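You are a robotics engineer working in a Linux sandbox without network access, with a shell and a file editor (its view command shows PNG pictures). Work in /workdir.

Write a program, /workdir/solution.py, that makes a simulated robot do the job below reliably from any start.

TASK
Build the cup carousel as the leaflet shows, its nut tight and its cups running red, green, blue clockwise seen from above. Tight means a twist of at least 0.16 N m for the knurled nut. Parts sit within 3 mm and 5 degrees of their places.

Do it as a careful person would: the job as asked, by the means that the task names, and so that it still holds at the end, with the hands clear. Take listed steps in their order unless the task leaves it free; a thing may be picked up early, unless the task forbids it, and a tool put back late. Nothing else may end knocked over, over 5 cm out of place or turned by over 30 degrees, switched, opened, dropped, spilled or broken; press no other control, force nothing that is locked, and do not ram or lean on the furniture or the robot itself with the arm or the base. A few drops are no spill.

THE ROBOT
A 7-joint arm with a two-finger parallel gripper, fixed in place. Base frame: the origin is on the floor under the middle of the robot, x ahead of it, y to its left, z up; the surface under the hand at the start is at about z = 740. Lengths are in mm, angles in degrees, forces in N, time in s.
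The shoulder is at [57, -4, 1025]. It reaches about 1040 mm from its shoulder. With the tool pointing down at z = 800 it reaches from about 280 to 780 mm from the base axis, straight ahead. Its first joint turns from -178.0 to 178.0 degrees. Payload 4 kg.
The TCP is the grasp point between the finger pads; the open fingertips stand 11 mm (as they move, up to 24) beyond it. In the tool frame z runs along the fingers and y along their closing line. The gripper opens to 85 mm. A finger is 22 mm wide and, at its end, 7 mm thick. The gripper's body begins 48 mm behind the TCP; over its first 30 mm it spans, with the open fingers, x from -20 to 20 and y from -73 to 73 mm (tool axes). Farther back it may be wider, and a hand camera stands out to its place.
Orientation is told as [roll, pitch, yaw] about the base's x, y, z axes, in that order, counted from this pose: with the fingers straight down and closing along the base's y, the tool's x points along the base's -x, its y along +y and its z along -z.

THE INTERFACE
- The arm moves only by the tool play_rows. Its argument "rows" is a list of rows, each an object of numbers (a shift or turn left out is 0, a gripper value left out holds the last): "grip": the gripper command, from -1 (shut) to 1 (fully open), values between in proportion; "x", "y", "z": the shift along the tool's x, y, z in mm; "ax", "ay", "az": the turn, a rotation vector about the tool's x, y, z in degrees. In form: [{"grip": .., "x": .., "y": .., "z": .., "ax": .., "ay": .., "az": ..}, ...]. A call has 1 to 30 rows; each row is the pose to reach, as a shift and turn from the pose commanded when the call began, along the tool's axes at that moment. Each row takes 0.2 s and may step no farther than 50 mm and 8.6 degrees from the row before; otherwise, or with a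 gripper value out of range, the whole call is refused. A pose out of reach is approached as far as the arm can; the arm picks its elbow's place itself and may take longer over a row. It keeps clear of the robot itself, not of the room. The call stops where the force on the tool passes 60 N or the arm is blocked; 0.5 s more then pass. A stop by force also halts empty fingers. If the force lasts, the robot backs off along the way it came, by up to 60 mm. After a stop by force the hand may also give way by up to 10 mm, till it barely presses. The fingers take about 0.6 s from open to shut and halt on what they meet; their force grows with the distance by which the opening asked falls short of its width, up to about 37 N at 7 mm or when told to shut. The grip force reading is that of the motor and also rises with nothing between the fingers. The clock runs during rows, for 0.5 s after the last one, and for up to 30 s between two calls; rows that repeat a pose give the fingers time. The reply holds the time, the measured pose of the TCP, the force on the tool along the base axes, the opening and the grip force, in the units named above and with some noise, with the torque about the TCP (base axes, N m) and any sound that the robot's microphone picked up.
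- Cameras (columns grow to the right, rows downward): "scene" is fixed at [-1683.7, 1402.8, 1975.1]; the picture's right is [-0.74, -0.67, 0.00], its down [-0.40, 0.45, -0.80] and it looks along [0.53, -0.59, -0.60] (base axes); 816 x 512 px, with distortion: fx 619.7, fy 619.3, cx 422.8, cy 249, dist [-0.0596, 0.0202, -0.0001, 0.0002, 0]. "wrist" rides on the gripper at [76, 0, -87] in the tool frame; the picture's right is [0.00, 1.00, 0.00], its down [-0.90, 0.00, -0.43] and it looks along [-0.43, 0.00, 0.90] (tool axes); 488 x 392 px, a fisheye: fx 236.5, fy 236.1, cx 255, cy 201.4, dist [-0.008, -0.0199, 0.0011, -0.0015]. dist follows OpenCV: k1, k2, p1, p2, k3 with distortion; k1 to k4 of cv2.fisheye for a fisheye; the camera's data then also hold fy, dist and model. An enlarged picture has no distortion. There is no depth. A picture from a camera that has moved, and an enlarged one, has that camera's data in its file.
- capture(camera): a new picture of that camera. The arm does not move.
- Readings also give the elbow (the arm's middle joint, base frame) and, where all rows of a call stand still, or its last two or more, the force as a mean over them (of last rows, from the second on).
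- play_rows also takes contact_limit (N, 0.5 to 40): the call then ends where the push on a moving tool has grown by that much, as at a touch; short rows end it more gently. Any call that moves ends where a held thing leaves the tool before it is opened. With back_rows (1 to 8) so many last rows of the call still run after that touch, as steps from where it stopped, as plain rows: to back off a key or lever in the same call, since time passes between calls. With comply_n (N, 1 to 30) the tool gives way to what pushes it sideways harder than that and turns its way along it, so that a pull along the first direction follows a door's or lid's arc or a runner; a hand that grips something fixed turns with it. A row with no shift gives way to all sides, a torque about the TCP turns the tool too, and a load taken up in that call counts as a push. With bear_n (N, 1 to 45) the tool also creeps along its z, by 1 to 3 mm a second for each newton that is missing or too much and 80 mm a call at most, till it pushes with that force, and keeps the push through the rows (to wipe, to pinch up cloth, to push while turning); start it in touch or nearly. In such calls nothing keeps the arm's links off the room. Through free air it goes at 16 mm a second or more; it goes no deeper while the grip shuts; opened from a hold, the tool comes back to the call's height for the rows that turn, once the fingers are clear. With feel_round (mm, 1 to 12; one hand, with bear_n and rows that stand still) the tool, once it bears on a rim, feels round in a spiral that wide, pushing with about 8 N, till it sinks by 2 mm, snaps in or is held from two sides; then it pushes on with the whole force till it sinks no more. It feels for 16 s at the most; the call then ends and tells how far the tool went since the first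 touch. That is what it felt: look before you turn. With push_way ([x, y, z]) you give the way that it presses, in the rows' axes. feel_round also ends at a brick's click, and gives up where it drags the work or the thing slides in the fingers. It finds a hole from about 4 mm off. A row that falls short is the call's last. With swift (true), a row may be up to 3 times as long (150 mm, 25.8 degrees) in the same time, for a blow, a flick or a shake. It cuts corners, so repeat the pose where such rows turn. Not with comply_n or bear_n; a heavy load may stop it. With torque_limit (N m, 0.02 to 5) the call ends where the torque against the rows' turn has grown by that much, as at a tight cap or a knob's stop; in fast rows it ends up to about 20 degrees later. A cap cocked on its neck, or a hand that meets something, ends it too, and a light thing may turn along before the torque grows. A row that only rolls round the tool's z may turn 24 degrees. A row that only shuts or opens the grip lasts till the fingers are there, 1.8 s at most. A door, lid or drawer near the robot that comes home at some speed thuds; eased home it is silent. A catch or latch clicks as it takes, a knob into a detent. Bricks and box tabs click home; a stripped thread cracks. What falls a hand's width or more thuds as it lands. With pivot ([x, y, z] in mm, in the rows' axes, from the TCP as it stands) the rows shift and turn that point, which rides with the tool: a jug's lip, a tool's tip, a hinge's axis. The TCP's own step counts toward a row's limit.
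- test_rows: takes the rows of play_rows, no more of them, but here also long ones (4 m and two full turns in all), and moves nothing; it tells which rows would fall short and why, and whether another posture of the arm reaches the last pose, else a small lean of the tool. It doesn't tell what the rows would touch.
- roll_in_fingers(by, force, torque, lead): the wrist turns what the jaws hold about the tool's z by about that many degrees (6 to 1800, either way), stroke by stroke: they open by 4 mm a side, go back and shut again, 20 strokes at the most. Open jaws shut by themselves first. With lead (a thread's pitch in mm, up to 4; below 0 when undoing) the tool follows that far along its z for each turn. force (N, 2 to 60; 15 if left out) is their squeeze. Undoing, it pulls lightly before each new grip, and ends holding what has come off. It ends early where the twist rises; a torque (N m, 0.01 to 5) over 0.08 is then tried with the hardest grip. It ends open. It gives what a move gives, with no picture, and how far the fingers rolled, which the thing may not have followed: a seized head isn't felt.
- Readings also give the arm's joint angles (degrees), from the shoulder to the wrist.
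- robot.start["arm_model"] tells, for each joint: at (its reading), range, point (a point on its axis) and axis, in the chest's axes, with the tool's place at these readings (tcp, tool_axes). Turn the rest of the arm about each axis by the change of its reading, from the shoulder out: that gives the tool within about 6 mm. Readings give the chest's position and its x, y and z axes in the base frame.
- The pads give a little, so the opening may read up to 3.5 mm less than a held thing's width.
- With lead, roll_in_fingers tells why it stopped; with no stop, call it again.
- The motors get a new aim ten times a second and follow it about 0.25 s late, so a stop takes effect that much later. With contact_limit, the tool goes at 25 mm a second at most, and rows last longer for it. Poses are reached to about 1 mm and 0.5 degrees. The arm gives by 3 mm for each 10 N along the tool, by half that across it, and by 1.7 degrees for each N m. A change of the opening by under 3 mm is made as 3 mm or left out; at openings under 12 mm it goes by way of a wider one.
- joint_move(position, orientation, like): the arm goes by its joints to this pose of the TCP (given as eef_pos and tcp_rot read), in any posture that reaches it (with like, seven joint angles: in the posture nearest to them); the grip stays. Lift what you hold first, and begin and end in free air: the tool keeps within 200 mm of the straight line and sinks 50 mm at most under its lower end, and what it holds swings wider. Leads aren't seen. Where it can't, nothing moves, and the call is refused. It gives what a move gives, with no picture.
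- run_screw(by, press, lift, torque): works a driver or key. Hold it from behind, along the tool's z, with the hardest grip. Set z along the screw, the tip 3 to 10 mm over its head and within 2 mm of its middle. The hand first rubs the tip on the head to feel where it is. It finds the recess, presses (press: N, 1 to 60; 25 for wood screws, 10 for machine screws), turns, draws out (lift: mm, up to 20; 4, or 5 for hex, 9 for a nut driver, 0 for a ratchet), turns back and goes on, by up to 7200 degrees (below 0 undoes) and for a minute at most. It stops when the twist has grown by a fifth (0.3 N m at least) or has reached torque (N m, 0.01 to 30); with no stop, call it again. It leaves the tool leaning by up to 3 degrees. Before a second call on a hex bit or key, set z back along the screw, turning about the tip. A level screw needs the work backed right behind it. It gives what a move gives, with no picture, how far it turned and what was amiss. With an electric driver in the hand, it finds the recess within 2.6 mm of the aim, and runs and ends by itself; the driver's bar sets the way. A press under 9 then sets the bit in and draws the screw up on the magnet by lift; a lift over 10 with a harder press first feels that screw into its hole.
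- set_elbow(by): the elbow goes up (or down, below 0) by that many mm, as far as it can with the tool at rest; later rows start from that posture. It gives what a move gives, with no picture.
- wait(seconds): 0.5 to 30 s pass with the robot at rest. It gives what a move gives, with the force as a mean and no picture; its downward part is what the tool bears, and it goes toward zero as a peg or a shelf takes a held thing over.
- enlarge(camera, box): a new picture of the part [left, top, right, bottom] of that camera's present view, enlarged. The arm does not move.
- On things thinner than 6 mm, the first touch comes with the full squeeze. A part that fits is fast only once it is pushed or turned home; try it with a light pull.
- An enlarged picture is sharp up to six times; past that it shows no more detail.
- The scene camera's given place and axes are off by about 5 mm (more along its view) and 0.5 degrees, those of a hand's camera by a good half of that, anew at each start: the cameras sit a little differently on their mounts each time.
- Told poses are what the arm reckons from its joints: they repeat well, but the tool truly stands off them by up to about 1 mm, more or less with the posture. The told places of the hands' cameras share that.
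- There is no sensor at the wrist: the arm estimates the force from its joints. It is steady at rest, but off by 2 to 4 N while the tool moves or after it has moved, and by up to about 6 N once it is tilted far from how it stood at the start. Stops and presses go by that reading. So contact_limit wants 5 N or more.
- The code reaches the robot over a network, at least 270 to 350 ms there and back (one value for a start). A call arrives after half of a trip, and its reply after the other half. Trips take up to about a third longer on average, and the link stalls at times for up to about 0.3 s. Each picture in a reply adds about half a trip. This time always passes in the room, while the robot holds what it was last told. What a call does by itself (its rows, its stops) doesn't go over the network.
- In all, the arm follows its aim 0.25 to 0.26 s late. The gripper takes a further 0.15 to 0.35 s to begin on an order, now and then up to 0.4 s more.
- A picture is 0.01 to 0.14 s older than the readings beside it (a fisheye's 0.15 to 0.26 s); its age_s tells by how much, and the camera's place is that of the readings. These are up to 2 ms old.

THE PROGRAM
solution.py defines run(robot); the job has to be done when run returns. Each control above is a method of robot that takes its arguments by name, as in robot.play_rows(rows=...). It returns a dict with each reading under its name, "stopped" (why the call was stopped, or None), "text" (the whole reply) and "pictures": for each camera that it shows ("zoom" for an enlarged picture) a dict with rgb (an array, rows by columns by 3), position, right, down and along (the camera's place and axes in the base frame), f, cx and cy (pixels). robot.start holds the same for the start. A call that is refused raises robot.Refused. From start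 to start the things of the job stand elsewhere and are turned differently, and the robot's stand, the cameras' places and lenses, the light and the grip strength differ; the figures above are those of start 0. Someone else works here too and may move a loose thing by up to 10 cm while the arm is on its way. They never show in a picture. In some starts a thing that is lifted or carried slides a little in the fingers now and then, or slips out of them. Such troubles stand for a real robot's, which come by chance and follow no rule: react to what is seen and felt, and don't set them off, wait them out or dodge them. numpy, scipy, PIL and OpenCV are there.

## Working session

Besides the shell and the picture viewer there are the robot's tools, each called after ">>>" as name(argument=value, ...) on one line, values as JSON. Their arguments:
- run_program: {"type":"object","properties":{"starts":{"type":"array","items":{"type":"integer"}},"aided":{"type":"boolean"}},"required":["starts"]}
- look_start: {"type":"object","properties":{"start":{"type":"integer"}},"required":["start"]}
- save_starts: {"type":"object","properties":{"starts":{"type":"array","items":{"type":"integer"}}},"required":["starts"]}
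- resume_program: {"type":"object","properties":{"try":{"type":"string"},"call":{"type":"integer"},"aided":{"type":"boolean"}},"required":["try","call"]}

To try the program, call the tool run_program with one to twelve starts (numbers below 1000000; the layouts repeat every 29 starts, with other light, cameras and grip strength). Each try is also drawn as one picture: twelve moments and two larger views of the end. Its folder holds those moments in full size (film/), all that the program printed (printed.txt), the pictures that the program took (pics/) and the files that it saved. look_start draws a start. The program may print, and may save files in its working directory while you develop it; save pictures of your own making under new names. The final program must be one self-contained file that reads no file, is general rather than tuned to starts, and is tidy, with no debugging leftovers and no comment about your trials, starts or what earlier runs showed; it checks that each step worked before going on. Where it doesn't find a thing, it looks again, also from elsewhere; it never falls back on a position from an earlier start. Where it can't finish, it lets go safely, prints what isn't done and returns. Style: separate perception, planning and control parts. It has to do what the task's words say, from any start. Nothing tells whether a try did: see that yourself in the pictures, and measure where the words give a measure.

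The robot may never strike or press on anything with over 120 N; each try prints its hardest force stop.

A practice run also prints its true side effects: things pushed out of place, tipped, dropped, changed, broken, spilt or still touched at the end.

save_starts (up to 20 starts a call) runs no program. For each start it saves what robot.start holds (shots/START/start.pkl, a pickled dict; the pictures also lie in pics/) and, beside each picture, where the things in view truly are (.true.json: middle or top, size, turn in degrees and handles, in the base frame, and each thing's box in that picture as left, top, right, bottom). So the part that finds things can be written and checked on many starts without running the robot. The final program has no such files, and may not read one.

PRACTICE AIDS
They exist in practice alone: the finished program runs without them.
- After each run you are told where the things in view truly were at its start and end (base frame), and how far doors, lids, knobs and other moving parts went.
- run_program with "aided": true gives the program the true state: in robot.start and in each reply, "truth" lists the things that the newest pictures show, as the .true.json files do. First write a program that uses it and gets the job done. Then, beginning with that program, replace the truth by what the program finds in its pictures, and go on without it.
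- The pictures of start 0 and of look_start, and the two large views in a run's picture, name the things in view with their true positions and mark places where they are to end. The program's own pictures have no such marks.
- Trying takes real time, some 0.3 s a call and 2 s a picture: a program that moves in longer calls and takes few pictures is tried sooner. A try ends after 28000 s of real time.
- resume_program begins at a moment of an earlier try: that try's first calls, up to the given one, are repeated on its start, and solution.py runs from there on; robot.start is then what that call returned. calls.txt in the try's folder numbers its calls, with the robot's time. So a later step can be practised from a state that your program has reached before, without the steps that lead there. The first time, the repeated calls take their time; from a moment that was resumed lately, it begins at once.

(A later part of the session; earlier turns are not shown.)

>>> run_program(starts=[3,8,11,15,27,25], aided=true)

```text
start 3: the program ran to its end; ended at 1551 s after 695 calls; force stops 0; side effects: none; picture: runs/014_start3/film.png
truly, at the start (base frame, mm): carousel base middle [591.0, 356.0, 775.0], turned -140.0 degrees; ball cage middle [442.0, 624.0, 748.0], turned -36.0 degrees; bearing ball middle [304.0, 488.0, 761.0], turned -36.0 degrees; bearing ball middle [338.0, 463.0, 761.0], turned -36.0 degrees; bearing ball middle [372.0, 438.0, 761.0], turned -36.0 degrees; bearing ball middle [329.0, 522.0, 761.0], turned -36.0 degrees; bearing ball middle [363.0, 497.0, 761.0], turned -36.0 degrees; bearing ball middle [397.0, 472.0, 761.0], turned -36.0 degrees; turntable middle [885.0, 286.0, 752.0], turned 119.0 degrees; sorting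 cup middle [602.0, 140.0, 762.0], turned 138.0 degrees; sorting cup middle [434.0, 284.0, 762.0], turned 70.0 degrees; sorting cup middle [527.0, 480.0, 762.0], turned -107.0 degrees; knurled nut middle [573.0, 213.0, 748.0], turned 10.0 degrees; ball rest middle [350.0, 480.0, 747.0], turned -36.0 degrees
truly, at the end (base frame, mm): carousel base middle [591.0, 357.0, 775.0], turned -140.0 degrees; ball cage middle [591.0, 357.0, 768.0], turned -61.0 degrees; turntable middle [591.0, 357.0, 789.0], turned 89.0 degrees; sorting cup middle [648.0, 356.0, 803.0], turned 109.0 degrees; sorting cup middle [562.0, 309.0, 803.0], turned 20.0 degrees; sorting cup middle [527.0, 480.0, 762.0], turned -107.0 degrees; knurled nut middle [591.0, 357.0, 810.0], turned 81.0 degrees; ball rest middle [351.0, 481.0, 747.0], turned -36.0 degrees; leaflet middle [686.0, 659.0, 873.0], turned -41.0 degrees
seen.
Trying again: the base was not where it had been seen.
Trying again: the base was not where it had been seen.
Trying again: the base was not where it had been seen.
Trying again: the base was not where it had been seen.
Trying again: the base was not where it had been seen.
Trying again: the base was not where it had been seen.
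Trying again: the base was not where it had been seen.
Trying again: the base was not where it had been seen.
Trying again: the base was not where it had been seen.
Trying again: the base was not where it had been seen.
Trying again: the base was not where it had been seen.
Trying again: the base was not where it had been seen.
Trying again: the base was not where it had been seen.
Trying again: the base was not where it had been seen.
Trying again: the base was not where it had been seen.
Trying again: the base was not where it had been seen.
Trying again: the base was not where it had been seen.
Trying again: the base was not where it had been seen.
Trying again: the base was not where it had been seen.
Trying again: the base was not where it had been seen.
Trying again: the base was not where it had been seen.
Trying again: the base was not where it had been seen.
Trying again: the base was not where it had been seen.
Trying again: the base was not where it had been seen.
Trying again: the base was not where it had been seen.
Trying again: the base was not where it had been seen.
Trying again: the base was not where it had been seen.
Trying again: the base was not where it had been seen.
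Trying again: the base was not where it had been seen.
Trying again: the base was not where it had been seen.
Trying again: the base was not where it had been seen.
Trying again: the base was not where it had been seen.
Trying again: the base was not where it had been seen.
Trying again: the base was not where it had been seen.
Trying again: the base was not where it had been seen.
Trying again: the base was not where it had been seen.
Trying again: the base was not where it had been seen.
Trying again: the base was not where it had been seen.
Trying again: the base was not where it had been seen.
Trying again: the base was not where it had been seen.
Trying again: the base was not where it had been seen.
Trying again: the base was not where it had been seen.
Trying again: the base was not where it had been seen.
Trying again: the base was not where it had been seen.
Stopped: too many attempts failed.
calls 695 pics 264 clock 1550.4 cpu 25

start 8: the program ran to its end; ended at 704 s after 281 calls; force stops 0; side effects: none; picture: runs/014_start8/film.png
truly, at the start (base frame, mm): carousel base middle [526.0, 253.0, 775.0], turned -92.0 degrees; ball cage middle [726.0, 451.0, 748.0], turned -144.0 degrees; bearing ball middle [534.0, 498.0, 761.0], turned -112.0 degrees; bearing ball middle [518.0, 459.0, 761.0], turned -112.0 degrees; bearing ball middle [503.0, 420.0, 761.0], turned -112.0 degrees; bearing ball middle [573.0, 483.0, 761.0], turned -112.0 degrees; bearing ball middle [557.0, 443.0, 761.0], turned -112.0 degrees; bearing ball middle [542.0, 404.0, 761.0], turned -112.0 degrees; turntable middle [640.0, 35.0, 752.0], turned -89.0 degrees; sorting cup middle [709.0, -135.0, 762.0], turned 95.0 degrees; sorting cup middle [562.0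, -96.0, 762.0], turned 154.0 degrees; sorting cup middle [775.0, 637.0, 762.0], turned -152.0 degrees; knurled nut middle [510.0, 87.0, 748.0], turned -167.0 degrees; ball rest middle [538.0, 451.0, 747.0], turned -112.0 degrees
truly, at the end (base frame, mm): carousel base middle [526.0, 253.0, 775.0], turned -92.0 degrees; ball cage middle [527.0, 254.0, 768.0], turned 164.0 degrees; turntable middle [527.0, 254.0, 789.0], turned -78.0 degrees; sorting cup middle [544.0, 308.0, 803.0], turned 139.0 degrees; sorting cup middle [564.0, 213.0, 803.0], turned -157.0 degrees; sorting cup middle [473.0, 242.0, 803.0], turned 136.0 degrees; knurled nut middle [526.0, 254.0, 810.0], turned -88.0 degrees; ball rest middle [539.0, 452.0, 747.0], turned -111.0 degrees; leaflet middle [935.0, 375.0, 873.0], turned -87.0 degrees
The carousel is built.
calls 281 pics 75 clock 703.3 cpu 12

start 11: the program ran to its end; ended at 368 s after 190 calls; force stops 0; side effects: none; picture: runs/014_start11/film.png
truly, at the start (base frame, mm): carousel base middle [632.0, 150.0, 775.0], turned -45.0 degrees; ball cage middle [510.0, 48.0, 748.0], turned 142.0 degrees; bearing ball middle [406.0, 240.0, 761.0], turned -39.0 degrees; bearing ball middle [439.0, 214.0, 761.0], turned -39.0 degrees; bearing ball middle [471.0, 187.0, 761.0], turned -39.0 degrees; bearing ball middle [433.0, 273.0, 761.0], turned -39.0 degrees; bearing ball middle [465.0, 246.0, 761.0], turned -39.0 degrees; bearing ball middle [498.0, 219.0, 761.0], turned -39.0 degrees; turntable middle [852.0, 1.0, 752.0], turned 71.0 degrees; sorting cup middle [680.0, 312.0, 762.0], turned 76.0 degrees; sorting cup middle [668.0, -104.0, 762.0], turned 177.0 degrees; sorting cup middle [529.0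, 395.0, 762.0], turned 175.0 degrees; knurled nut middle [716.0, -171.0, 748.0], turned -46.0 degrees
truly, at the end (base frame, mm): carousel base middle [632.0, 150.0, 775.0], turned -45.0 degrees; ball cage middle [631.0, 151.0, 768.0], turned 106.0 degrees; bearing ball middle [603.0, 121.0, 767.0], turned 56.0 degrees; bearing ball middle [660.0, 182.0, 767.0], turned 73.0 degrees; bearing ball middle [672.0, 141.0, 767.0], turned -173.0 degrees; turntable middle [799.0, 11.0, 752.0], turned 75.0 degrees; sorting cup middle [680.0, 312.0, 762.0], turned 76.0 degrees; sorting cup middle [668.0, -104.0, 762.0], turned 177.0 degrees; sorting cup middle [529.0, 395.0, 762.0], turned 175.0 degrees; knurled nut middle [716.0, -171.0, 748.0], turned -46.0 degrees; leaflet middle [896.0, 343.0, 873.0], turned -41.0 degrees; ball rest middle [453.0, 231.0, 747.0], turned -40.0 degrees
Trying again: it slipped out of the fingers.
Stopped: dropped.
calls 190 pics 53 clock 367.8 cpu 9

start 15: the program ran to its end; ended at 761 s after 323 calls; force stops 0; side effects: none; picture: runs/014_start15/film.png
truly, at the start (base frame, mm): carousel base middle [599.0, 492.0, 775.0], turned 131.0 degrees; ball cage middle [409.0, 707.0, 748.0], turned 177.0 degrees; bearing ball middle [337.0, 410.0, 761.0], turned -49.0 degrees; bearing ball middle [364.0, 379.0, 761.0], turned -49.0 degrees; bearing ball middle [392.0, 347.0, 761.0], turned -49.0 degrees; bearing ball middle [369.0, 438.0, 761.0], turned -49.0 degrees; bearing ball middle [396.0, 406.0, 761.0], turned -49.0 degrees; bearing ball middle [424.0, 374.0, 761.0], turned -49.0 degrees; turntable middle [704.0, 304.0, 752.0], turned -138.0 degrees; sorting cup middle [524.0, 269.0, 762.0], turned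 129.0 degrees; sorting cup middle [720.0, 132.0, 762.0], turned -93.0 degrees; sorting cup middle [257.0, 612.0, 762.0], turned 57.0 degrees; knurled nut middle [488.0, 425.0, 748.0], turned 83.0 degrees; white plug middle [193.0, 674.0, 747.0], turned -45.0 degrees; blue plug middle [159.0, 711.0, 747.0], turned -45.0 degrees; ball rest middle [380.0, 392.0, 747.0], turned -49.0 degrees
truly, at the end (base frame, mm): carousel base middle [587.0, 467.0, 775.0], turned 133.0 degrees; ball cage middle [588.0, 467.0, 768.0], turned 150.0 degrees; turntable middle [587.0, 467.0, 789.0], turned -121.0 degrees; sorting cup middle [637.0, 494.0, 803.0], turned 169.0 degrees; sorting cup middle [586.0, 411.0, 803.0], turned -37.0 degrees; sorting cup middle [539.0, 496.0, 803.0], turned -14.0 degrees; knurled nut middle [588.0, 467.0, 810.0], turned -127.0 degrees; ball rest middle [380.0, 392.0, 747.0], turned -50.0 degrees; leaflet middle [812.0, 611.0, 873.0], turned -59.0 degrees
Trying again: the red cup stuck 7 mm above its seat.
The carousel is built.
calls 323 pics 83 clock 761.2 cpu 12

start 27: the program ran to its end; ended at 713 s after 294 calls; force stops 0; side effects: none; picture: runs/014_start27/film.png
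truly, at the start (base frame, mm): carousel base middle [551.0, 451.0, 775.0], turned -54.0 degrees; ball cage middle [421.0, 325.0, 748.0], turned 9.0 degrees; bearing ball middle [333.0, 625.0, 761.0], turned -68.0 degrees; bearing ball middle [349.0, 586.0, 761.0], turned -68.0 degrees; bearing ball middle [365.0, 547.0, 761.0], turned -68.0 degrees; bearing ball middle [372.0, 641.0, 761.0], turned -68.0 degrees; bearing ball middle [388.0, 602.0, 761.0], turned -68.0 degrees; turntable middle [688.0, 292.0, 752.0], turned -48.0 degrees; sorting cup middle [592.0, 155.0, 762.0], turned 168.0 degrees; sorting cup middle [547.0, 232.0, 762.0], turned 66.0 degrees; sorting cup middle [252.0, 497.0, 762.0], turned 68.0 degrees; knurled nut middle [543.0, 613.0, 748.0], turned -7.0 degrees; ball rest middle [368.0, 594.0, 747.0], turned -68.0 degrees; white plug middle [193.0, 674.0, 747.0], turned -45.0 degrees
truly, at the end (base frame, mm): carousel base middle [551.0, 451.0, 775.0], turned -54.0 degrees; ball cage middle [551.0, 451.0, 768.0], turned -35.0 degrees; turntable middle [550.0, 451.0, 789.0], turned -31.0 degrees; sorting cup middle [606.0, 450.0, 803.0], turned 145.0 degrees; sorting cup middle [522.0, 402.0, 803.0], turned 38.0 degrees; sorting cup middle [523.0, 500.0, 803.0], turned 121.0 degrees; knurled nut middle [551.0, 451.0, 810.0], turned 133.0 degrees; ball rest middle [368.0, 593.0, 747.0], turned -68.0 degrees; leaflet middle [810.0, 646.0, 873.0], turned -52.0 degrees
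The carousel is built.
calls 294 pics 78 clock 712.5 cpu 12

start 25: the program ran to its end; ended at 947 s after 597 calls; force stops 0; side effects: none; picture: runs/014_start25/film.png
truly, at the start (base frame, mm): carousel base middle [575.0, 468.0, 775.0], turned 51.0 degrees; ball cage middle [475.0, 672.0, 748.0], turned -112.0 degrees; bearing ball middle [314.0, 561.0, 761.0], turned -30.0 degrees; bearing ball middle [350.0, 540.0, 761.0], turned -30.0 degrees; bearing ball middle [387.0, 519.0, 761.0], turned -30.0 degrees; bearing ball middle [335.0, 597.0, 761.0], turned -30.0 degrees; bearing ball middle [371.0, 576.0, 761.0], turned -30.0 degrees; bearing ball middle [408.0, 555.0, 761.0], turned -30.0 degrees; turntable middle [738.0, 318.0, 752.0], turned 46.0 degrees; sorting cup middle [551.0, 274.0, 762.0], turned -31.0 degrees; sorting cup middle [441.0, 378.0, 762.0], turned -47.0 degrees; sorting cup middle [384.0, 786.0, 762.0], turned 97.0 degrees; knurled nut middle [384.0, 420.0, 748.0], turned 21.0 degrees; ball rest middle [361.0, 558.0, 747.0], turned -30.0 degrees
truly, at the end (base frame, mm): carousel base middle [575.0, 468.0, 775.0], turned 51.0 degrees; ball cage middle [575.0, 468.0, 768.0], turned -129.0 degrees; bearing ball middle [602.0, 501.0, 767.0], turned -53.0 degrees; bearing ball middle [617.0, 461.0, 767.0], turned -53.0 degrees; bearing ball middle [425.0, 514.0, 750.0], turned -33.0 degrees; bearing ball middle [590.0, 428.0, 767.0], turned -56.0 degrees; bearing ball middle [476.0, 537.0, 750.0], turned -40.0 degrees; bearing ball middle [497.0, 501.0, 750.0], turned 48.0 degrees; turntable middle [738.0, 318.0, 752.0], turned 46.0 degrees; sorting cup middle [551.0, 274.0, 762.0], turned -31.0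 degrees; sorting cup middle [441.0, 378.0, 762.0], turned -47.0 degrees; sorting cup middle [384.0, 786.0, 762.0], turned 97.0 degrees; knurled nut middle [384.0, 420.0, 748.0], turned 21.0 degrees; ball rest middle [361.0, 559.0, 747.0], turned -30.0 degrees; white plug middle [193.0, 745.0, 747.0], turned -45.0 degrees; blue plug middle [159.0, 782.0, 747.0], turned -45.0 degrees
gain: the base was not where it had been seen.
Trying again: the arm did not get to its place.
Trying again: the arm did not get to its place.
Trying again: the arm did not get to its place.
Trying again: no ball is seen on the rest.
Trying again: no ball is seen on the rest.
Trying again: no ball is seen on the rest.
Trying again: no ball is seen on the rest.
Trying again: no ball is seen on the rest.
Trying again: no ball is seen on the rest.
Trying again: no ball is seen on the rest.
Trying again: no ball is seen on the rest.
Trying again: no ball is seen on the rest.
Trying again: no ball is seen on the rest.
Trying again: no ball is seen on the rest.
Trying again: no ball is seen on the rest.
Trying again: no ball is seen on the rest.
Trying again: no ball is seen on the rest.
Trying again: no ball is seen on the rest.
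Trying again: no ball is seen on the rest.
Trying again: no ball is seen on the rest.
Trying again: no ball is seen on the rest.
Trying again: no ball is seen on the rest.
Trying again: no ball is seen on the rest.
Trying again: no ball is seen on the rest.
Trying again: no ball is seen on the rest.
Trying again: no ball is seen on the rest.
Trying again: no ball is seen on the rest.
Trying again: no ball is seen on the rest.
Trying again: no ball is seen on the rest.
Trying again: no ball is seen on the rest.
Trying again: no ball is seen on the rest.
Trying again: no ball is seen on the rest.
Trying again: no ball is seen on the rest.
Trying again: no ball is seen on the rest.
Trying again: no ball is seen on the rest.
Trying again: no ball is seen on the rest.
Trying again: no ball is seen on the rest.
Trying again: no ball is seen on the rest.
Trying again: no ball is seen on the rest.
Trying again: no ball is seen on the rest.
Trying again: no ball is seen on the rest.
Trying again: no ball is seen on the rest.
Trying again: no ball is seen on the rest.
Trying again: no ball is seen on the rest.
Trying again: no ball is seen on the rest.
Trying again: no ball is seen on the rest.
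Trying again: no ball is seen on the rest.
Trying again: no ball is seen on the rest.
Trying again: no ball is seen on the rest.
Trying again: no ball is seen on the rest.
Trying again: no ball is seen on the rest.
Trying again: no ball is seen on the rest.
Trying again: no ball is seen on the rest.
Trying again: no ball is seen on the rest.
Trying again: no ball is seen on the rest.
Stopped: too many attempts failed.
calls 597 pics 254 clock 947.0 cpu 23
```

```bash
cd /workdir && wc -l src/*.py dev/*.py && cat build.sh && cat src/1_model.py
```

```text
  179 src/1_model.py
  412 src/2_perception.py
  245 src/3_planning.py
  149 src/4_control.py
  440 src/5_job.py
   62 dev/base.py
   65 dev/debug.py
   29 dev/geo.py
    9 dev/mont.py
   27 dev/off.py
 1617 total
#!/bin/bash
cd /workdir
if [ "$1" = final ]; then cat src/[1-9]*.py > solution.py; else cat src/[1-9]*.py dev/debug.py > solution.py; fi
python3 -c "import ast;ast.parse(open('solution.py').read())" && (python3 -m pyflakes solution.py 2>/dev/null; wc -l solution.py)
"""Builds the cup carousel: cage, six balls, turntable, knurled nut, three cups.

The file has five parts: models of the things and the hand, perception, planning,
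control, and the job that ties them together. Lengths are in mm, angles in degrees.
"""
from dataclasses import dataclass, replace

import cv2
import numpy as np
from scipy.ndimage import gaussian_filter1d
from scipy.optimize import least_squares
from scipy.spatial.transform import Rotation

# ======================================================================================
# Models
# ======================================================================================

TABLE_Z = 740.0
UP = np.array([0.0, 0.0, 1.0])


class Trouble(Exception):
    """A step went wrong in a way that another attempt may mend."""


class Dropped(Trouble):
    """The held thing has left the fingers."""


class GiveUp(Exception):
    """The job cannot be finished."""


def turn(vector):
    """Rotation matrix of a rotation vector in degrees."""
    return Rotation.from_rotvec(vector, degrees=True).as_matrix()


def turn_vector(matrix):
    return Rotation.from_matrix(matrix).as_rotvec(degrees=True)


def turn_onto(a, b):
    """The smallest rotation that takes the unit vector a to b."""
    axis = np.cross(a, b)
    size = np.linalg.norm(axis)
    return turn(axis / max(size, 1e-12) * np.degrees(np.arctan2(size, a @ b)))


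def level(angle):
    """Level unit vector(s) at an angle from the x axis."""
    angle = np.radians(angle)
    return np.stack([np.cos(angle), np.sin(angle), np.zeros_like(angle)], -1)


def bearing(vector):
    return float(np.degrees(np.arctan2(vector[1], vector[0])))


def wrap(angle, period=360.0):
    return (angle + period / 2) % period - period / 2


def apart(a, b):
    """Level distance between points."""
    return np.linalg.norm(np.asarray(a)[..., :2] - np.asarray(b)[..., :2], axis=-1)


class Pose:
    """A rigid placement: position p and rotation matrix R."""

    def __init__(self, p, R=None):
        self.p = np.array(p, float)
        self.R = np.eye(3) if R is None else R

    def __matmul__(self, other):
        return Pose(self.apply(other.p), self.R @ other.R)

    def inverse(self):
        return Pose(-self.R.T @ self.p, self.R.T)

    def apply(self, points):
        return np.asarray(points) @ self.R.T + self.p

    def shifted(self, by):
        return Pose(self.p + by, self.R)

    def nudged(self, change):
        """Shifted by change[:3] and turned on the spot by change[3:], in outer axes."""
        return Pose(self.p + change[:3], turn(change[3:]) @ self.R)

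    @property
    def axis(self):
        return self.R[:, 2]

    @property
    def lean(self):
        """Angle between the z axis and straight up."""
        return float(np.degrees(np.arccos(np.clip(self.axis[2], -1, 1))))


@dataclass(frozen=True)
class Ring:
    """A circular edge in a part's own frame, whose origin is the middle of its underside."""
    radius: float
    z: float
    x: float = 0.0
    y: float = 0.0


@dataclass(frozen=True)
class Part:
    name: str
    cue: str            # the way it stands out from the table, see View.cue
    radius: float
    near_edge: float    # height of its outline on the side that faces the camera
    far_edge: float     # and on the side that faces away
    solids: tuple       # (radius, height) of the cylinders that enclose it
    rings: tuple        # edges about its axis
    grip_width: float
    grip_low: float     # the fingertips go no lower than this
    sockets: tuple = ()  # holes or pockets, counter-clockwise

    @property
    def height(self):
        return max(height for _, height in self.solids)


def socket_circle(count, pitch_radius, radius, z):
    middles = pitch_radius * level(np.arange(count) * 360 / count)
    return tuple(Ring(radius, z, x, y) for x, y, _ in middles)


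RACE, BASE_RIM = Ring(55.6, 16.3), Ring(71.75, 13.7)
BASE = Part("base", "dark", 72, 0, 14, ((72, 17), (9, 70)), (RACE, BASE_RIM), 16, 30)
CAGE = Part("ball cage", "yellow", 58.7, 0, 5.3, ((59, 5.5), (15, 15.5)),
            (Ring(58.55, 5.3), Ring(14.5, 15.3), Ring(9.13, 15.1)), 30, 7.0,
            socket_circle(6, 41.7, 10.55, 4.8))
TURNTABLE = Part("turntable", "light", 84, 9, 9, ((84, 9), (17, 23.5)),
                 (Ring(83.8, 8.9), Ring(16.92, 22.7), Ring(8.23, 22.6)), 34, 10.8,
                 socket_circle(3, 55.9, 20.55, 8.0))
NUT = Part("nut", "dark", 14.7, 0, 16, ((15, 16),),
           (Ring(14.5, 15.9), Ring(5.15, 15.9), Ring(4.33, 15.0)), 29.5, 4.0)
CUPS = tuple(Part(colour + " cup", colour, 20, 0, 44, ((20, 45),),
                  (Ring(19.86, 44.3), Ring(16.84, 44.3)), 40, 22.0)
             for colour in ("red", "green", "blue"))
BALL = Part("ball", "grey", 10, 10, 10, ((10, 20),), (Ring(10, 0),), 20, 6.0)
# A ball's rim mirrors what it lies on; this is the grey patch that is left in its middle.
BALL_GLEAM = replace(BALL, radius=8.4, near_edge=12.5, far_edge=12.5)
REST = Part("ball rest", "wood", 77, 0, 14, ((77, 14),), (), 0, 0)

# Heights of the parts' feet above the table in the finished carousel.
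SEAT = {BASE: 0.0, CAGE: 20.0, BALL: 17.0, TURNTABLE: 37.0, NUT: 62.0, **dict.fromkeys(CUPS, 40.7)}
STUD_TOP = 70.0
BALL_ON_REST = 11.0
THREAD_PITCH = 1.25

FULLY_OPEN = 85.0
FINGER_HALF_WIDTH = 11.0
FINGERS_DOWN = np.diag([-1.0, 1.0, -1.0])


def tip_reach(gap):
    """How far the fingertips stand beyond the TCP; they swing on a parallel linkage."""
    sine = gap / 114.0 - 0.098
    return 57.0 * np.sqrt(1 - sine ** 2) - 32.7


def hand_points(gap):
    """Points on the outside of the hand, in the tool frame."""
    tip, half = tip_reach(gap), gap / 2
    slabs = [(tip, 11, half, half + 7), (tip - 18, 11, half, half + 9),
             (tip - 36, 14, half, half + 20), (tip - 50, 20, 0, half + 30),
             (-45, 20, 0, 73), (-80, 38, 0, 66), (-115, 40, 0, 40), (-160, 47, 0, 47)]
    points = [(x, side * y, z) for z, depth, inner, outer in slabs
              for x in np.linspace(-depth, depth, 5) for side in (-1, 1)
              for y in np.linspace(inner, outer, 2 + int((outer - inner) / 14))]
    points += [(x, y, z) for x in (55, 78, 100) for y in (-25, 0, 25) for z in (-68, -105)]
    return np.array(points, float)
```

```bash
cd /workdir && cat src/2_perception.py
```

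```text
# ======================================================================================
# Perception
# ======================================================================================

CUE_CONTRAST = {"dark": 0.22, "light": 0.08, "yellow": 0.10, "red": 0.12, "green": 0.08,
                "blue": 0.10, "grey": 0.04}


def camera_pose(picture):
    u, _, vt = np.linalg.svd(np.c_[picture["right"], picture["down"], picture["along"]])
    return Pose(picture["position"], u @ vt)


class WristCamera:
    """The lens, the camera's told place on the hand, and what has been learnt about it."""

    def __init__(self, picture, tool):
        self.lens = picture
        self.on_tool = tool.inverse() @ camera_pose(picture)
        self.correction = np.zeros(6)
        self.white = np.ones(3, np.float32)

    def box_around(self, tool, points):
        """The box in the fisheye picture that holds these points."""
        q = (tool @ self.on_tool).inverse().apply(points)
        off_axis = np.hypot(q[:, 0], q[:, 1]) + 1e-9
        angle = np.minimum(np.arctan2(off_axis, q[:, 2]), np.radians(50))
        angle = angle * (1 + sum(k * angle ** (2 * i + 2) for i, k in enumerate(self.lens["dist"])))
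        pixels = q[:, :2] * (self.lens["f"] * angle / off_axis)[:, None]
        pixels += self.lens["cx"], self.lens["cy"]
        size = np.array(self.lens["rgb"].shape[1::-1])
        low = np.clip(pixels.min(0) - 2, 0, size - 40)
        high = np.clip(pixels.max(0) + 2, low + 40, size)
        trim = np.maximum(high - low - 1.15 * self.lens["f"], 0) / 2
        low, high = low + trim, high - trim
        return [int(v) for v in (*low, *high)]


class View:
    """An enlarged (and so undistorted) wrist picture with its geometry."""

    def __init__(self, picture, camera, gap):
        self.picture, self.camera, self.gap = picture, camera, gap
        self.rgb = cv2.GaussianBlur(picture["rgb"].astype(np.float32), (0, 0), 0.6)
        self.told = camera_pose(picture)
        self.tool = self.told @ camera.on_tool.inverse()
        self.covers, self.smooth_regions = [], None
        self.correct(camera.correction)
        slope = np.linalg.norm(self.rgb[1:-1, 2:] - self.rgb[1:-1, :-2], axis=2) / 2
        self.grain = max(0.3, float(np.median(slope)))

    def correct(self, correction):
        self.eye = self.told @ Pose(correction[:3], turn(correction[3:]))
        return self

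    def project(self, points):
        q = (points - self.eye.p) @ self.eye.R
        middle = self.picture["cx"], self.picture["cy"]
        return q[..., :2] * (self.picture["f"] / np.maximum(q[..., 2:], 1.0)) + middle

    @property
    def middle(self):
        """The point on the table in the middle of the picture."""
        offset = np.array(self.rgb.shape[1::-1]) / 2 - [self.picture["cx"], self.picture["cy"]]
        ray = self.eye.R @ np.r_[offset, self.picture["f"]]
        return self.eye.p + ray * (TABLE_Z - self.eye.p[2]) / ray[2]

    def mm_per_pixel(self, points):
        return (points - self.eye.p) @ self.eye.axis / self.picture["f"]

    def read(self, image, pixels):
        flat = pixels.reshape(-1, 2).astype(np.float32)
        flat = np.pad(flat, ((0, 1024 - len(flat) % 1024), (0, 0))).reshape(-1, 1024, 2)
        values = cv2.remap(image, flat, None, cv2.INTER_LINEAR, borderMode=cv2.BORDER_REPLICATE)
        values = values.reshape(-1, *image.shape[2:])[:pixels.size // 2]
        return values.reshape(*pixels.shape[:-1], *image.shape[2:])

    def sample(self, image, points):
        return self.read(image, self.project(points))

    def cover(self, pose, radius):
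        """Notes a disc that hides what lies behind it."""
        self.covers.append((pose, radius))

    def sees(self, points):
        """Which points are in the picture and hidden by neither the hand nor a cover."""
        pixels = self.project(points)
        seen = ((pixels > 2) & (pixels < np.array(self.rgb.shape[1::-1]) - 3)).all(-1)
        into_tool = self.tool.inverse()
        eye = into_tool.apply(self.eye.p)
        ray = into_tool.apply(points) - eye
        for x in (13.0, -13.0):
            share = (x - eye[0]) / np.minimum(ray[..., 0], -1e-6)
            y, z = eye[1] + share * ray[..., 1], eye[2] + share * ray[..., 2]
            finger = (z < tip_reach(self.gap) + 3) & (np.abs(y) > self.gap / 2 - 2)
            seen &= ~((share < 1) & (finger | (z < -18)))
        for pose, radius in self.covers:
            ray = points - self.eye.p
            share = (pose.p - self.eye.p) @ pose.axis / (ray @ pose.axis)
            crossing = self.eye.p + share[..., None] * ray
            seen &= (share > 1) | (np.linalg.norm(crossing - pose.p, axis=-1) > radius)
        return seen

    def cue(self, name):
        """A picture in which things of this look are bright and the table is not."""
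        r, g, b = np.moveaxis(self.rgb / self.camera.white, -1, 0)
        total = r + g + b + 30
        cues = {"light": lambda: np.log(total), "dark": lambda: -np.log(total),
                "red": lambda: (r - g - 2 * np.abs(g - b)) / total,
                "green": lambda: (g - np.maximum(r, b)) / total,
                "blue": lambda: (b - np.maximum(r, g)) / total,
                "yellow": lambda: (np.minimum(r, g) - b) / total,
                "wood": lambda: np.minimum(r - g, g - b) / total,
                "grey": lambda: (np.minimum(np.minimum(r, g), b) - np.maximum(np.maximum(r, g), b)) / total}
        return cues[name]().astype(np.float32)


def level_grid(middle, half, step):
    ticks = np.arange(-half, half + step / 2, step)
    x, y = np.meshgrid(ticks, ticks)
    return np.stack([x, y, np.zeros_like(x)], -1) + middle


def outline_scores(view, cue, part, feet, margin):
    """For an upright part at each of these places: how much of its outline shows, 0 to 1."""
    out = level(np.arange(0.0, 360, 10))
    rim = feet[:, None] + part.radius * out
    faces_camera = ((view.eye.p - rim) * out).sum(-1) > 0
    rim[..., 2] += np.where(faces_camera, part.near_edge, part.far_edge)
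    step = view.sample(cue, rim - margin * out) - view.sample(cue, rim + margin * out)
    seen = view.sees(rim + margin * out)
    votes = np.clip(step / CUE_CONTRAST[part.cue], -0.5, 1) * seen
    return votes.sum(1) / np.maximum(seen.sum(1), 0.6 * len(out))


def has_colour_of(view, part, foot):
    """Tells parts of like outline apart by the colour of their top."""
    points = foot + 0.87 * part.radius * level(np.arange(0.0, 360, 15)) + part.far_edge * UP
    if part.cue in ("dark", "light", "grey"):
        return np.median(view.sample(view.cue("grey"), points)) > -0.11
    return np.median(view.sample(view.cue(part.cue), points)) > CUE_CONTRAST[part.cue] * 1.2


def search(view, part, middle, half, least=None):
    """Places near `middle`, at its height, where the part may stand: [(score, foot)], best first."""
    cue, step = view.cue(part.cue), np.clip(part.radius / 12, 2.0, 4.5)
    least = least or (0.75 if part.cue in ("dark", "light", "grey") else 0.5)
    feet = level_grid(middle, half, step).reshape(-1, 3)
    feet = feet[view.sees(feet + part.far_edge * UP + 0.6 * part.radius * view.tool.R[:, 0])]
    out = level(np.arange(0.0, 360, 60))
    tops = feet + part.far_edge * UP
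    inner = view.sample(cue, tops[:, None] + 0.87 * part.radius * out)
    outer = view.sample(cue, tops[:, None] + (1.15 * part.radius + 4) * out)
    feet = feet[(inner - outer > 0.4 * CUE_CONTRAST[part.cue]).sum(1) >= 3]
    found = []
    scores = outline_scores(view, cue, part, feet, step) if len(feet) else np.zeros(0)
    while len(feet) and scores.max() > least - 0.1 and len(found) < 12:
        best = feet[scores.argmax()]
        near = level_grid(best, 1.5 * step, step / 4).reshape(-1, 3)
        margin = max(1.2, part.radius / 35, 1.3 * view.mm_per_pixel(best))
        fine = outline_scores(view, cue, part, near, margin) + outline_scores(view, cue, part, near, step)
        foot = near[fine > fine.max() - 0.03].mean(0)
        if fine.max() / 2 > least and has_colour_of(view, part, foot):
            found.append((fine.max() / 2, foot))
        keep = apart(feet, best) > part.radius
        feet, scores = feet[keep], scores[keep]
    return sorted(found, key=lambda item: -item[0])


def search_rest(view, part, middle, half):
    """Places where a wooden board of the ball rest's size lies: [(score, foot)]."""
    grid = level_grid(middle + part.far_edge * UP, half, 2.0)
    wood = (view.sample(view.cue("wood"), grid) > 0.05) & view.sees(grid)
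    wood &= view.sample(view.cue("yellow"), grid) < 0.2
    wood = cv2.morphologyEx(wood.astype(np.uint8), cv2.MORPH_OPEN, np.ones((3, 3)))
    found = []
    for contour in cv2.findContours(wood, cv2.RETR_EXTERNAL, cv2.CHAIN_APPROX_SIMPLE)[0]:
        (u, v), sides, _ = cv2.minAreaRect(contour)
        short, long = 2 * min(sides), 2 * max(sides)
        if 75 < short < 108 and 115 < long < 152:
            fill = 4 * cv2.contourArea(cv2.convexHull(contour)) / (short * long)
            if fill > 0.85:
                score = fill - abs(long - 130) / 200
                found.append((score, grid[0, 0] + [2 * u, 2 * v, -part.far_edge]))
    return sorted(found, key=lambda item: -item[0])


def ring_points(rings):
    """Points on the rings and the rings' directions there."""
    points, tangents = [], []
    for ring in rings:
        angles = np.linspace(0, 360, int(np.clip(2.5 * ring.radius, 36, 120)), endpoint=False)
        points.append(ring.radius * level(angles) + [ring.x, ring.y, ring.z])
        tangents.append(level(angles + 90))
    return np.vstack(points), np.vstack(tangents)


class EdgeMatch:
    """The picture's edges that lie within `width` of a model's rings."""

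    def __init__(self, view, rings, pose, width):
        points, tangents = ring_points(rings)
        seen = view.sees(pose.apply(points))
        self.view, self.points = view, points[seen]
        world = pose.apply(self.points)
        pixels = view.project(world)
        along = view.project(world + 0.1 * tangents[seen] @ pose.R.T) - pixels
        self.normals = along[:, ::-1] * [1, -1] / np.linalg.norm(along, axis=1)[:, None]
        self.scale = view.mm_per_pixel(world)
        self.pixels, self.strong = pixels, np.zeros(len(pixels), bool)
        if len(pixels):
            self.pixels, self.strong = self._nearest_edges(pixels, width / np.median(self.scale))

    def _nearest_edges(self, pixels, width):
        reach = max(width, 2.0)
        offsets = np.arange(-np.ceil(reach) - 2, np.ceil(reach) + 2.1, 0.5)
        profile = self.view.read(self.view.rgb, pixels[:, None] + offsets[:, None] * self.normals[:, None])
        slope = 2 * np.linalg.norm(gaussian_filter1d(profile, 1.2, axis=1, order=1, mode="nearest"), axis=2)
        before, here, after = slope[:, :-2], slope[:, 1:-1], slope[:, 2:]
        offsets = offsets[1:-1]
        peak = (here > before) & (here >= after) & (np.abs(offsets) <= reach)
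        merit = peak * np.sqrt(here) * np.exp(-0.8 * (offsets / reach) ** 2)
        at = np.arange(len(pixels)), merit.argmax(1)
        bend = np.minimum(before[at] - 2 * here[at] + after[at], -1e-6)
        shift = offsets[at[1]] + 0.25 * np.clip((before[at] - after[at]) / bend, -1, 1)
        return pixels + shift[:, None] * self.normals, peak[at] & (here[at] > 2.2 * self.view.grain)

    def misfit(self, pose):
        """Distance of each strong edge from the model at this pose, in mm."""
        miss = ((self.view.project(pose.apply(self.points)) - self.pixels) * self.normals).sum(1)
        return (miss * self.scale)[self.strong]

    def quality(self, pose):
        """Share of the model's visible edges that the picture bears out."""
        if len(self.points) < 25:
            return 0.0
        tolerance = max(0.35, 0.8 * np.median(self.scale))
        return float((np.abs(self.misfit(pose)) < tolerance).sum() / len(self.points))


SLIDING = np.array([1, 1, 0, 0, 0, 0], bool)
SHIFTING = np.array([1, 1, 1, 0, 0, 0], bool)
SLIDING_TURNING = np.array([1, 1, 0, 0, 0, 1], bool)
FLOATING = np.array([1, 1, 1, 1, 1, 0], bool)


def fit(view, rings, guess, freedom=SLIDING, widths=(2.0, 1.2, 0.7)):
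    """Moves the model until its rings lie on the picture's edges: (pose, quality)."""
    change = np.zeros(6)

    def residuals(free, match):
        change[freedom] = free
        return np.r_[match.misfit(guess.nudged(change)), 0.04 * free]

    for width in widths:
        match = EdgeMatch(view, rings, guess.nudged(change), width)
        if match.strong.sum() < 10:
            return guess, 0.0
        change[freedom] = least_squares(residuals, change[freedom], args=(match,), loss="cauchy",
                                        f_scale=0.2 * width, max_nfev=15).x
    pose = guess.nudged(change)
    return pose, match.quality(pose)


def socket_turn(view, part, pose):
    """The pose turned about its axis so that the model's sockets lie on those in the picture."""
    points, tangents = ring_points(part.sockets)
    across = 1.2 * np.cross(tangents, UP)
    options = [pose @ Pose(np.zeros(3), turn(angle * UP))
               for angle in np.arange(0, 360 / len(part.sockets), 1.0)]

    def contrast(option):
        step = (view.sample(view.rgb, option.apply(points + across))
                - view.sample(view.rgb, option.apply(points - across)))
        seen = view.sees(option.apply(points))
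        return (np.sqrt(np.linalg.norm(step, axis=1)) * seen).sum() / max(seen.sum(), 20)

    return max(options, key=contrast)


def calibrate(views, feet):
    """The camera's mounting error that makes all these views of the base agree, and its foot."""
    state = np.r_[views[0].camera.correction, np.mean(feet, 0)[:2]]
    matches = [EdgeMatch(view, (RACE,), Pose(foot), 1.5) for view, foot in zip(views, feet)]

    def residuals(state):
        pose = Pose([*state[6:], TABLE_Z])
        for view in views:
            view.correct(state[:6])
        mounting = np.tile(state[:6] * [0.02, 0.02, 0.02, 0.25, 0.25, 0.25], 100)
        return np.concatenate([match.misfit(pose) for match in matches] + [mounting])

    state = least_squares(residuals, state, loss="soft_l1").x
    result = least_squares(residuals, state, loss="cauchy", f_scale=0.3)
    return result.x[:6], np.r_[result.x[6:], TABLE_Z], float(np.percentile(np.abs(result.fun[:-600]), 85))


def table_colour(view, base_foot):
    points = base_foot + np.vstack([r * level(np.arange(0.0, 360, 4)) for r in (95, 105, 115)])
    colour = np.median(view.sample(view.rgb, points[view.sees(points)]), axis=0)
    return colour / colour.mean()


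class TableMap:
    """Where the table has been seen: the smooth region that reaches up to the base."""
    STEP, HALF = 3.0, 750.0

    def __init__(self, views, base_foot):
        self.grid = level_grid(base_foot, self.HALF, self.STEP)
        self.known = np.abs(apart(self.grid, base_foot) - 100) < 12
        for _ in range(3):
            self.known = np.any([self.seen_in(view) for view in views], axis=0)

    def seen_in(self, view):
        """The cells in which this view shows bare table."""
        if view.smooth_regions is None:
            image = np.log(cv2.GaussianBlur(view.sample(view.rgb, self.grid), (0, 0), 0.7) + 10)
            slope = np.hypot(*np.gradient(image, axis=(0, 1))).max(-1)
            smooth = ((slope < 0.022) & view.sees(self.grid)).astype(np.uint8)
            smooth = cv2.morphologyEx(smooth, cv2.MORPH_OPEN, np.ones((4, 4)))
            view.smooth_regions = cv2.connectedComponents(smooth, connectivity=4)[1]
        labels = view.smooth_regions
        sizes = np.bincount(labels.ravel())
        overlap = np.bincount(labels[self.known], minlength=len(sizes))
        overlap[0] = 0
        is_table = (overlap > 150) & ((overlap == overlap.max()) | (overlap > 0.7 * sizes))
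        return is_table[labels]

    def add(self, foot, radius):
        self.known |= apart(self.grid, foot) < radius

    def covers(self, points, mask=None):
        cells = np.rint((points[..., :2] - self.grid[0, 0, :2]) / self.STEP).astype(int)
        cells = np.clip(cells, 0, len(self.grid) - 1)
        return (self.known if mask is None else mask)[cells[..., 1], cells[..., 0]]

    def surrounds(self, view, foot, radius):
        """Whether the view shows table round this place; there is none round a printed picture."""
        out, bare = level(np.arange(0.0, 360, 10)), self.seen_in(view)
        hits = [self.covers(foot + (radius + extra) * out, bare) for extra in (12, 22, 32)]
        return np.any(hits, axis=0).mean() > 0.35


def best_place(views, part, table=None, middle=None, half=450):
    """Where the part stands on the table according to these views, or None."""
    finder = search_rest if part is REST else search
    found = [(score, foot) for view in views
             for score, foot in finder(view, part, view.middle if middle is None else middle, half)
             if table is None or table.surrounds(view, foot, part.radius)]
    if not found:
        return None

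    def support(item):
        return item[0] + 0.1 * sum(apart(item[1], other) < 10 for _, other in found)

    return max(found, key=support)[1]


def locate(view, part, foot, half=12.0, rings=None, freedom=SLIDING):
    """The exact pose of an upright part that stands about at `foot`, or None."""
    for _, rough in search(view, part, foot, half, 0.4)[:2]:
        pose, quality = fit(view, rings or part.rings, Pose(rough), freedom)
        if quality > 0.45:
            return pose
    return None


def locate_balls(view, middle, half):
    """The feet of the balls that lie on wood or brass, at the height of `middle`."""
    return [foot for _, foot in search(view, BALL_GLEAM, middle, half)]


def locate_seated(view, part, foot, slack=2.5):
    """The pose of a part that sits level with its foot there, or None."""
    pose = locate(view, part, foot, 8)
    if pose is None or apart(pose.p, foot) > slack:
        return None
    free, _ = fit(view, part.rings, pose, FLOATING if part.radius > 50 else SHIFTING)
    return pose if free.lean < 3 and abs(free.p[2] - foot[2]) < 3 else None


def locate_sockets(view, part, pose, turn_known=False):
    """The disc's pose with the model's holes or pockets on those in the picture, or None."""
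    if not turn_known:
        pose = socket_turn(view, part, pose)
    pose, quality = fit(view, part.rings[:1] + part.sockets, pose, SLIDING_TURNING, (3.0, 1.5, 0.7))
    return pose if quality > 0.3 else None


def holds_ball(view, hole):
    """A ball shows sharp reflections and mirrors the brass; an empty hole shows smooth steel."""
    top, sight = hole + CAGE.far_edge * UP, view.eye.p - hole
    patch = level_grid(top + 2.5 * np.r_[sight[:2] / sight[2], 0], 7, 0.5)
    light = view.sample(view.cue("light"), patch)
    sparkle = np.abs(light - cv2.GaussianBlur(light, (0, 0), 3))[apart(patch, patch.mean((0, 1))) < 7].mean()
    near_side = top + 8.7 * level(bearing(sight) + np.arange(-60.0, 61, 10))
    brass = np.median(view.sample(view.cue("yellow"), near_side))
    return (sparkle - 0.068) / 0.04 + (brass - 0.04) / 0.1 > 0


def locate_held(view, part, held):
    """The pose in the tool frame of a part that was gripped at `held` and may have slid, or None."""
    tries = [fit(view, part.rings, (view.tool @ held).shifted(-sag * UP), FLOATING, (3.0, 1.5, 0.8, 0.5))
             for sag in (0, 3, 6, 10)]
    pose, quality = max(tries, key=lambda item: item[1])
    return view.tool.inverse() @ pose if quality > 0.45 else None


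def on_table(pose):
    return pose.lean < 4 and abs(pose.p[2] - TABLE_Z) < 3
```

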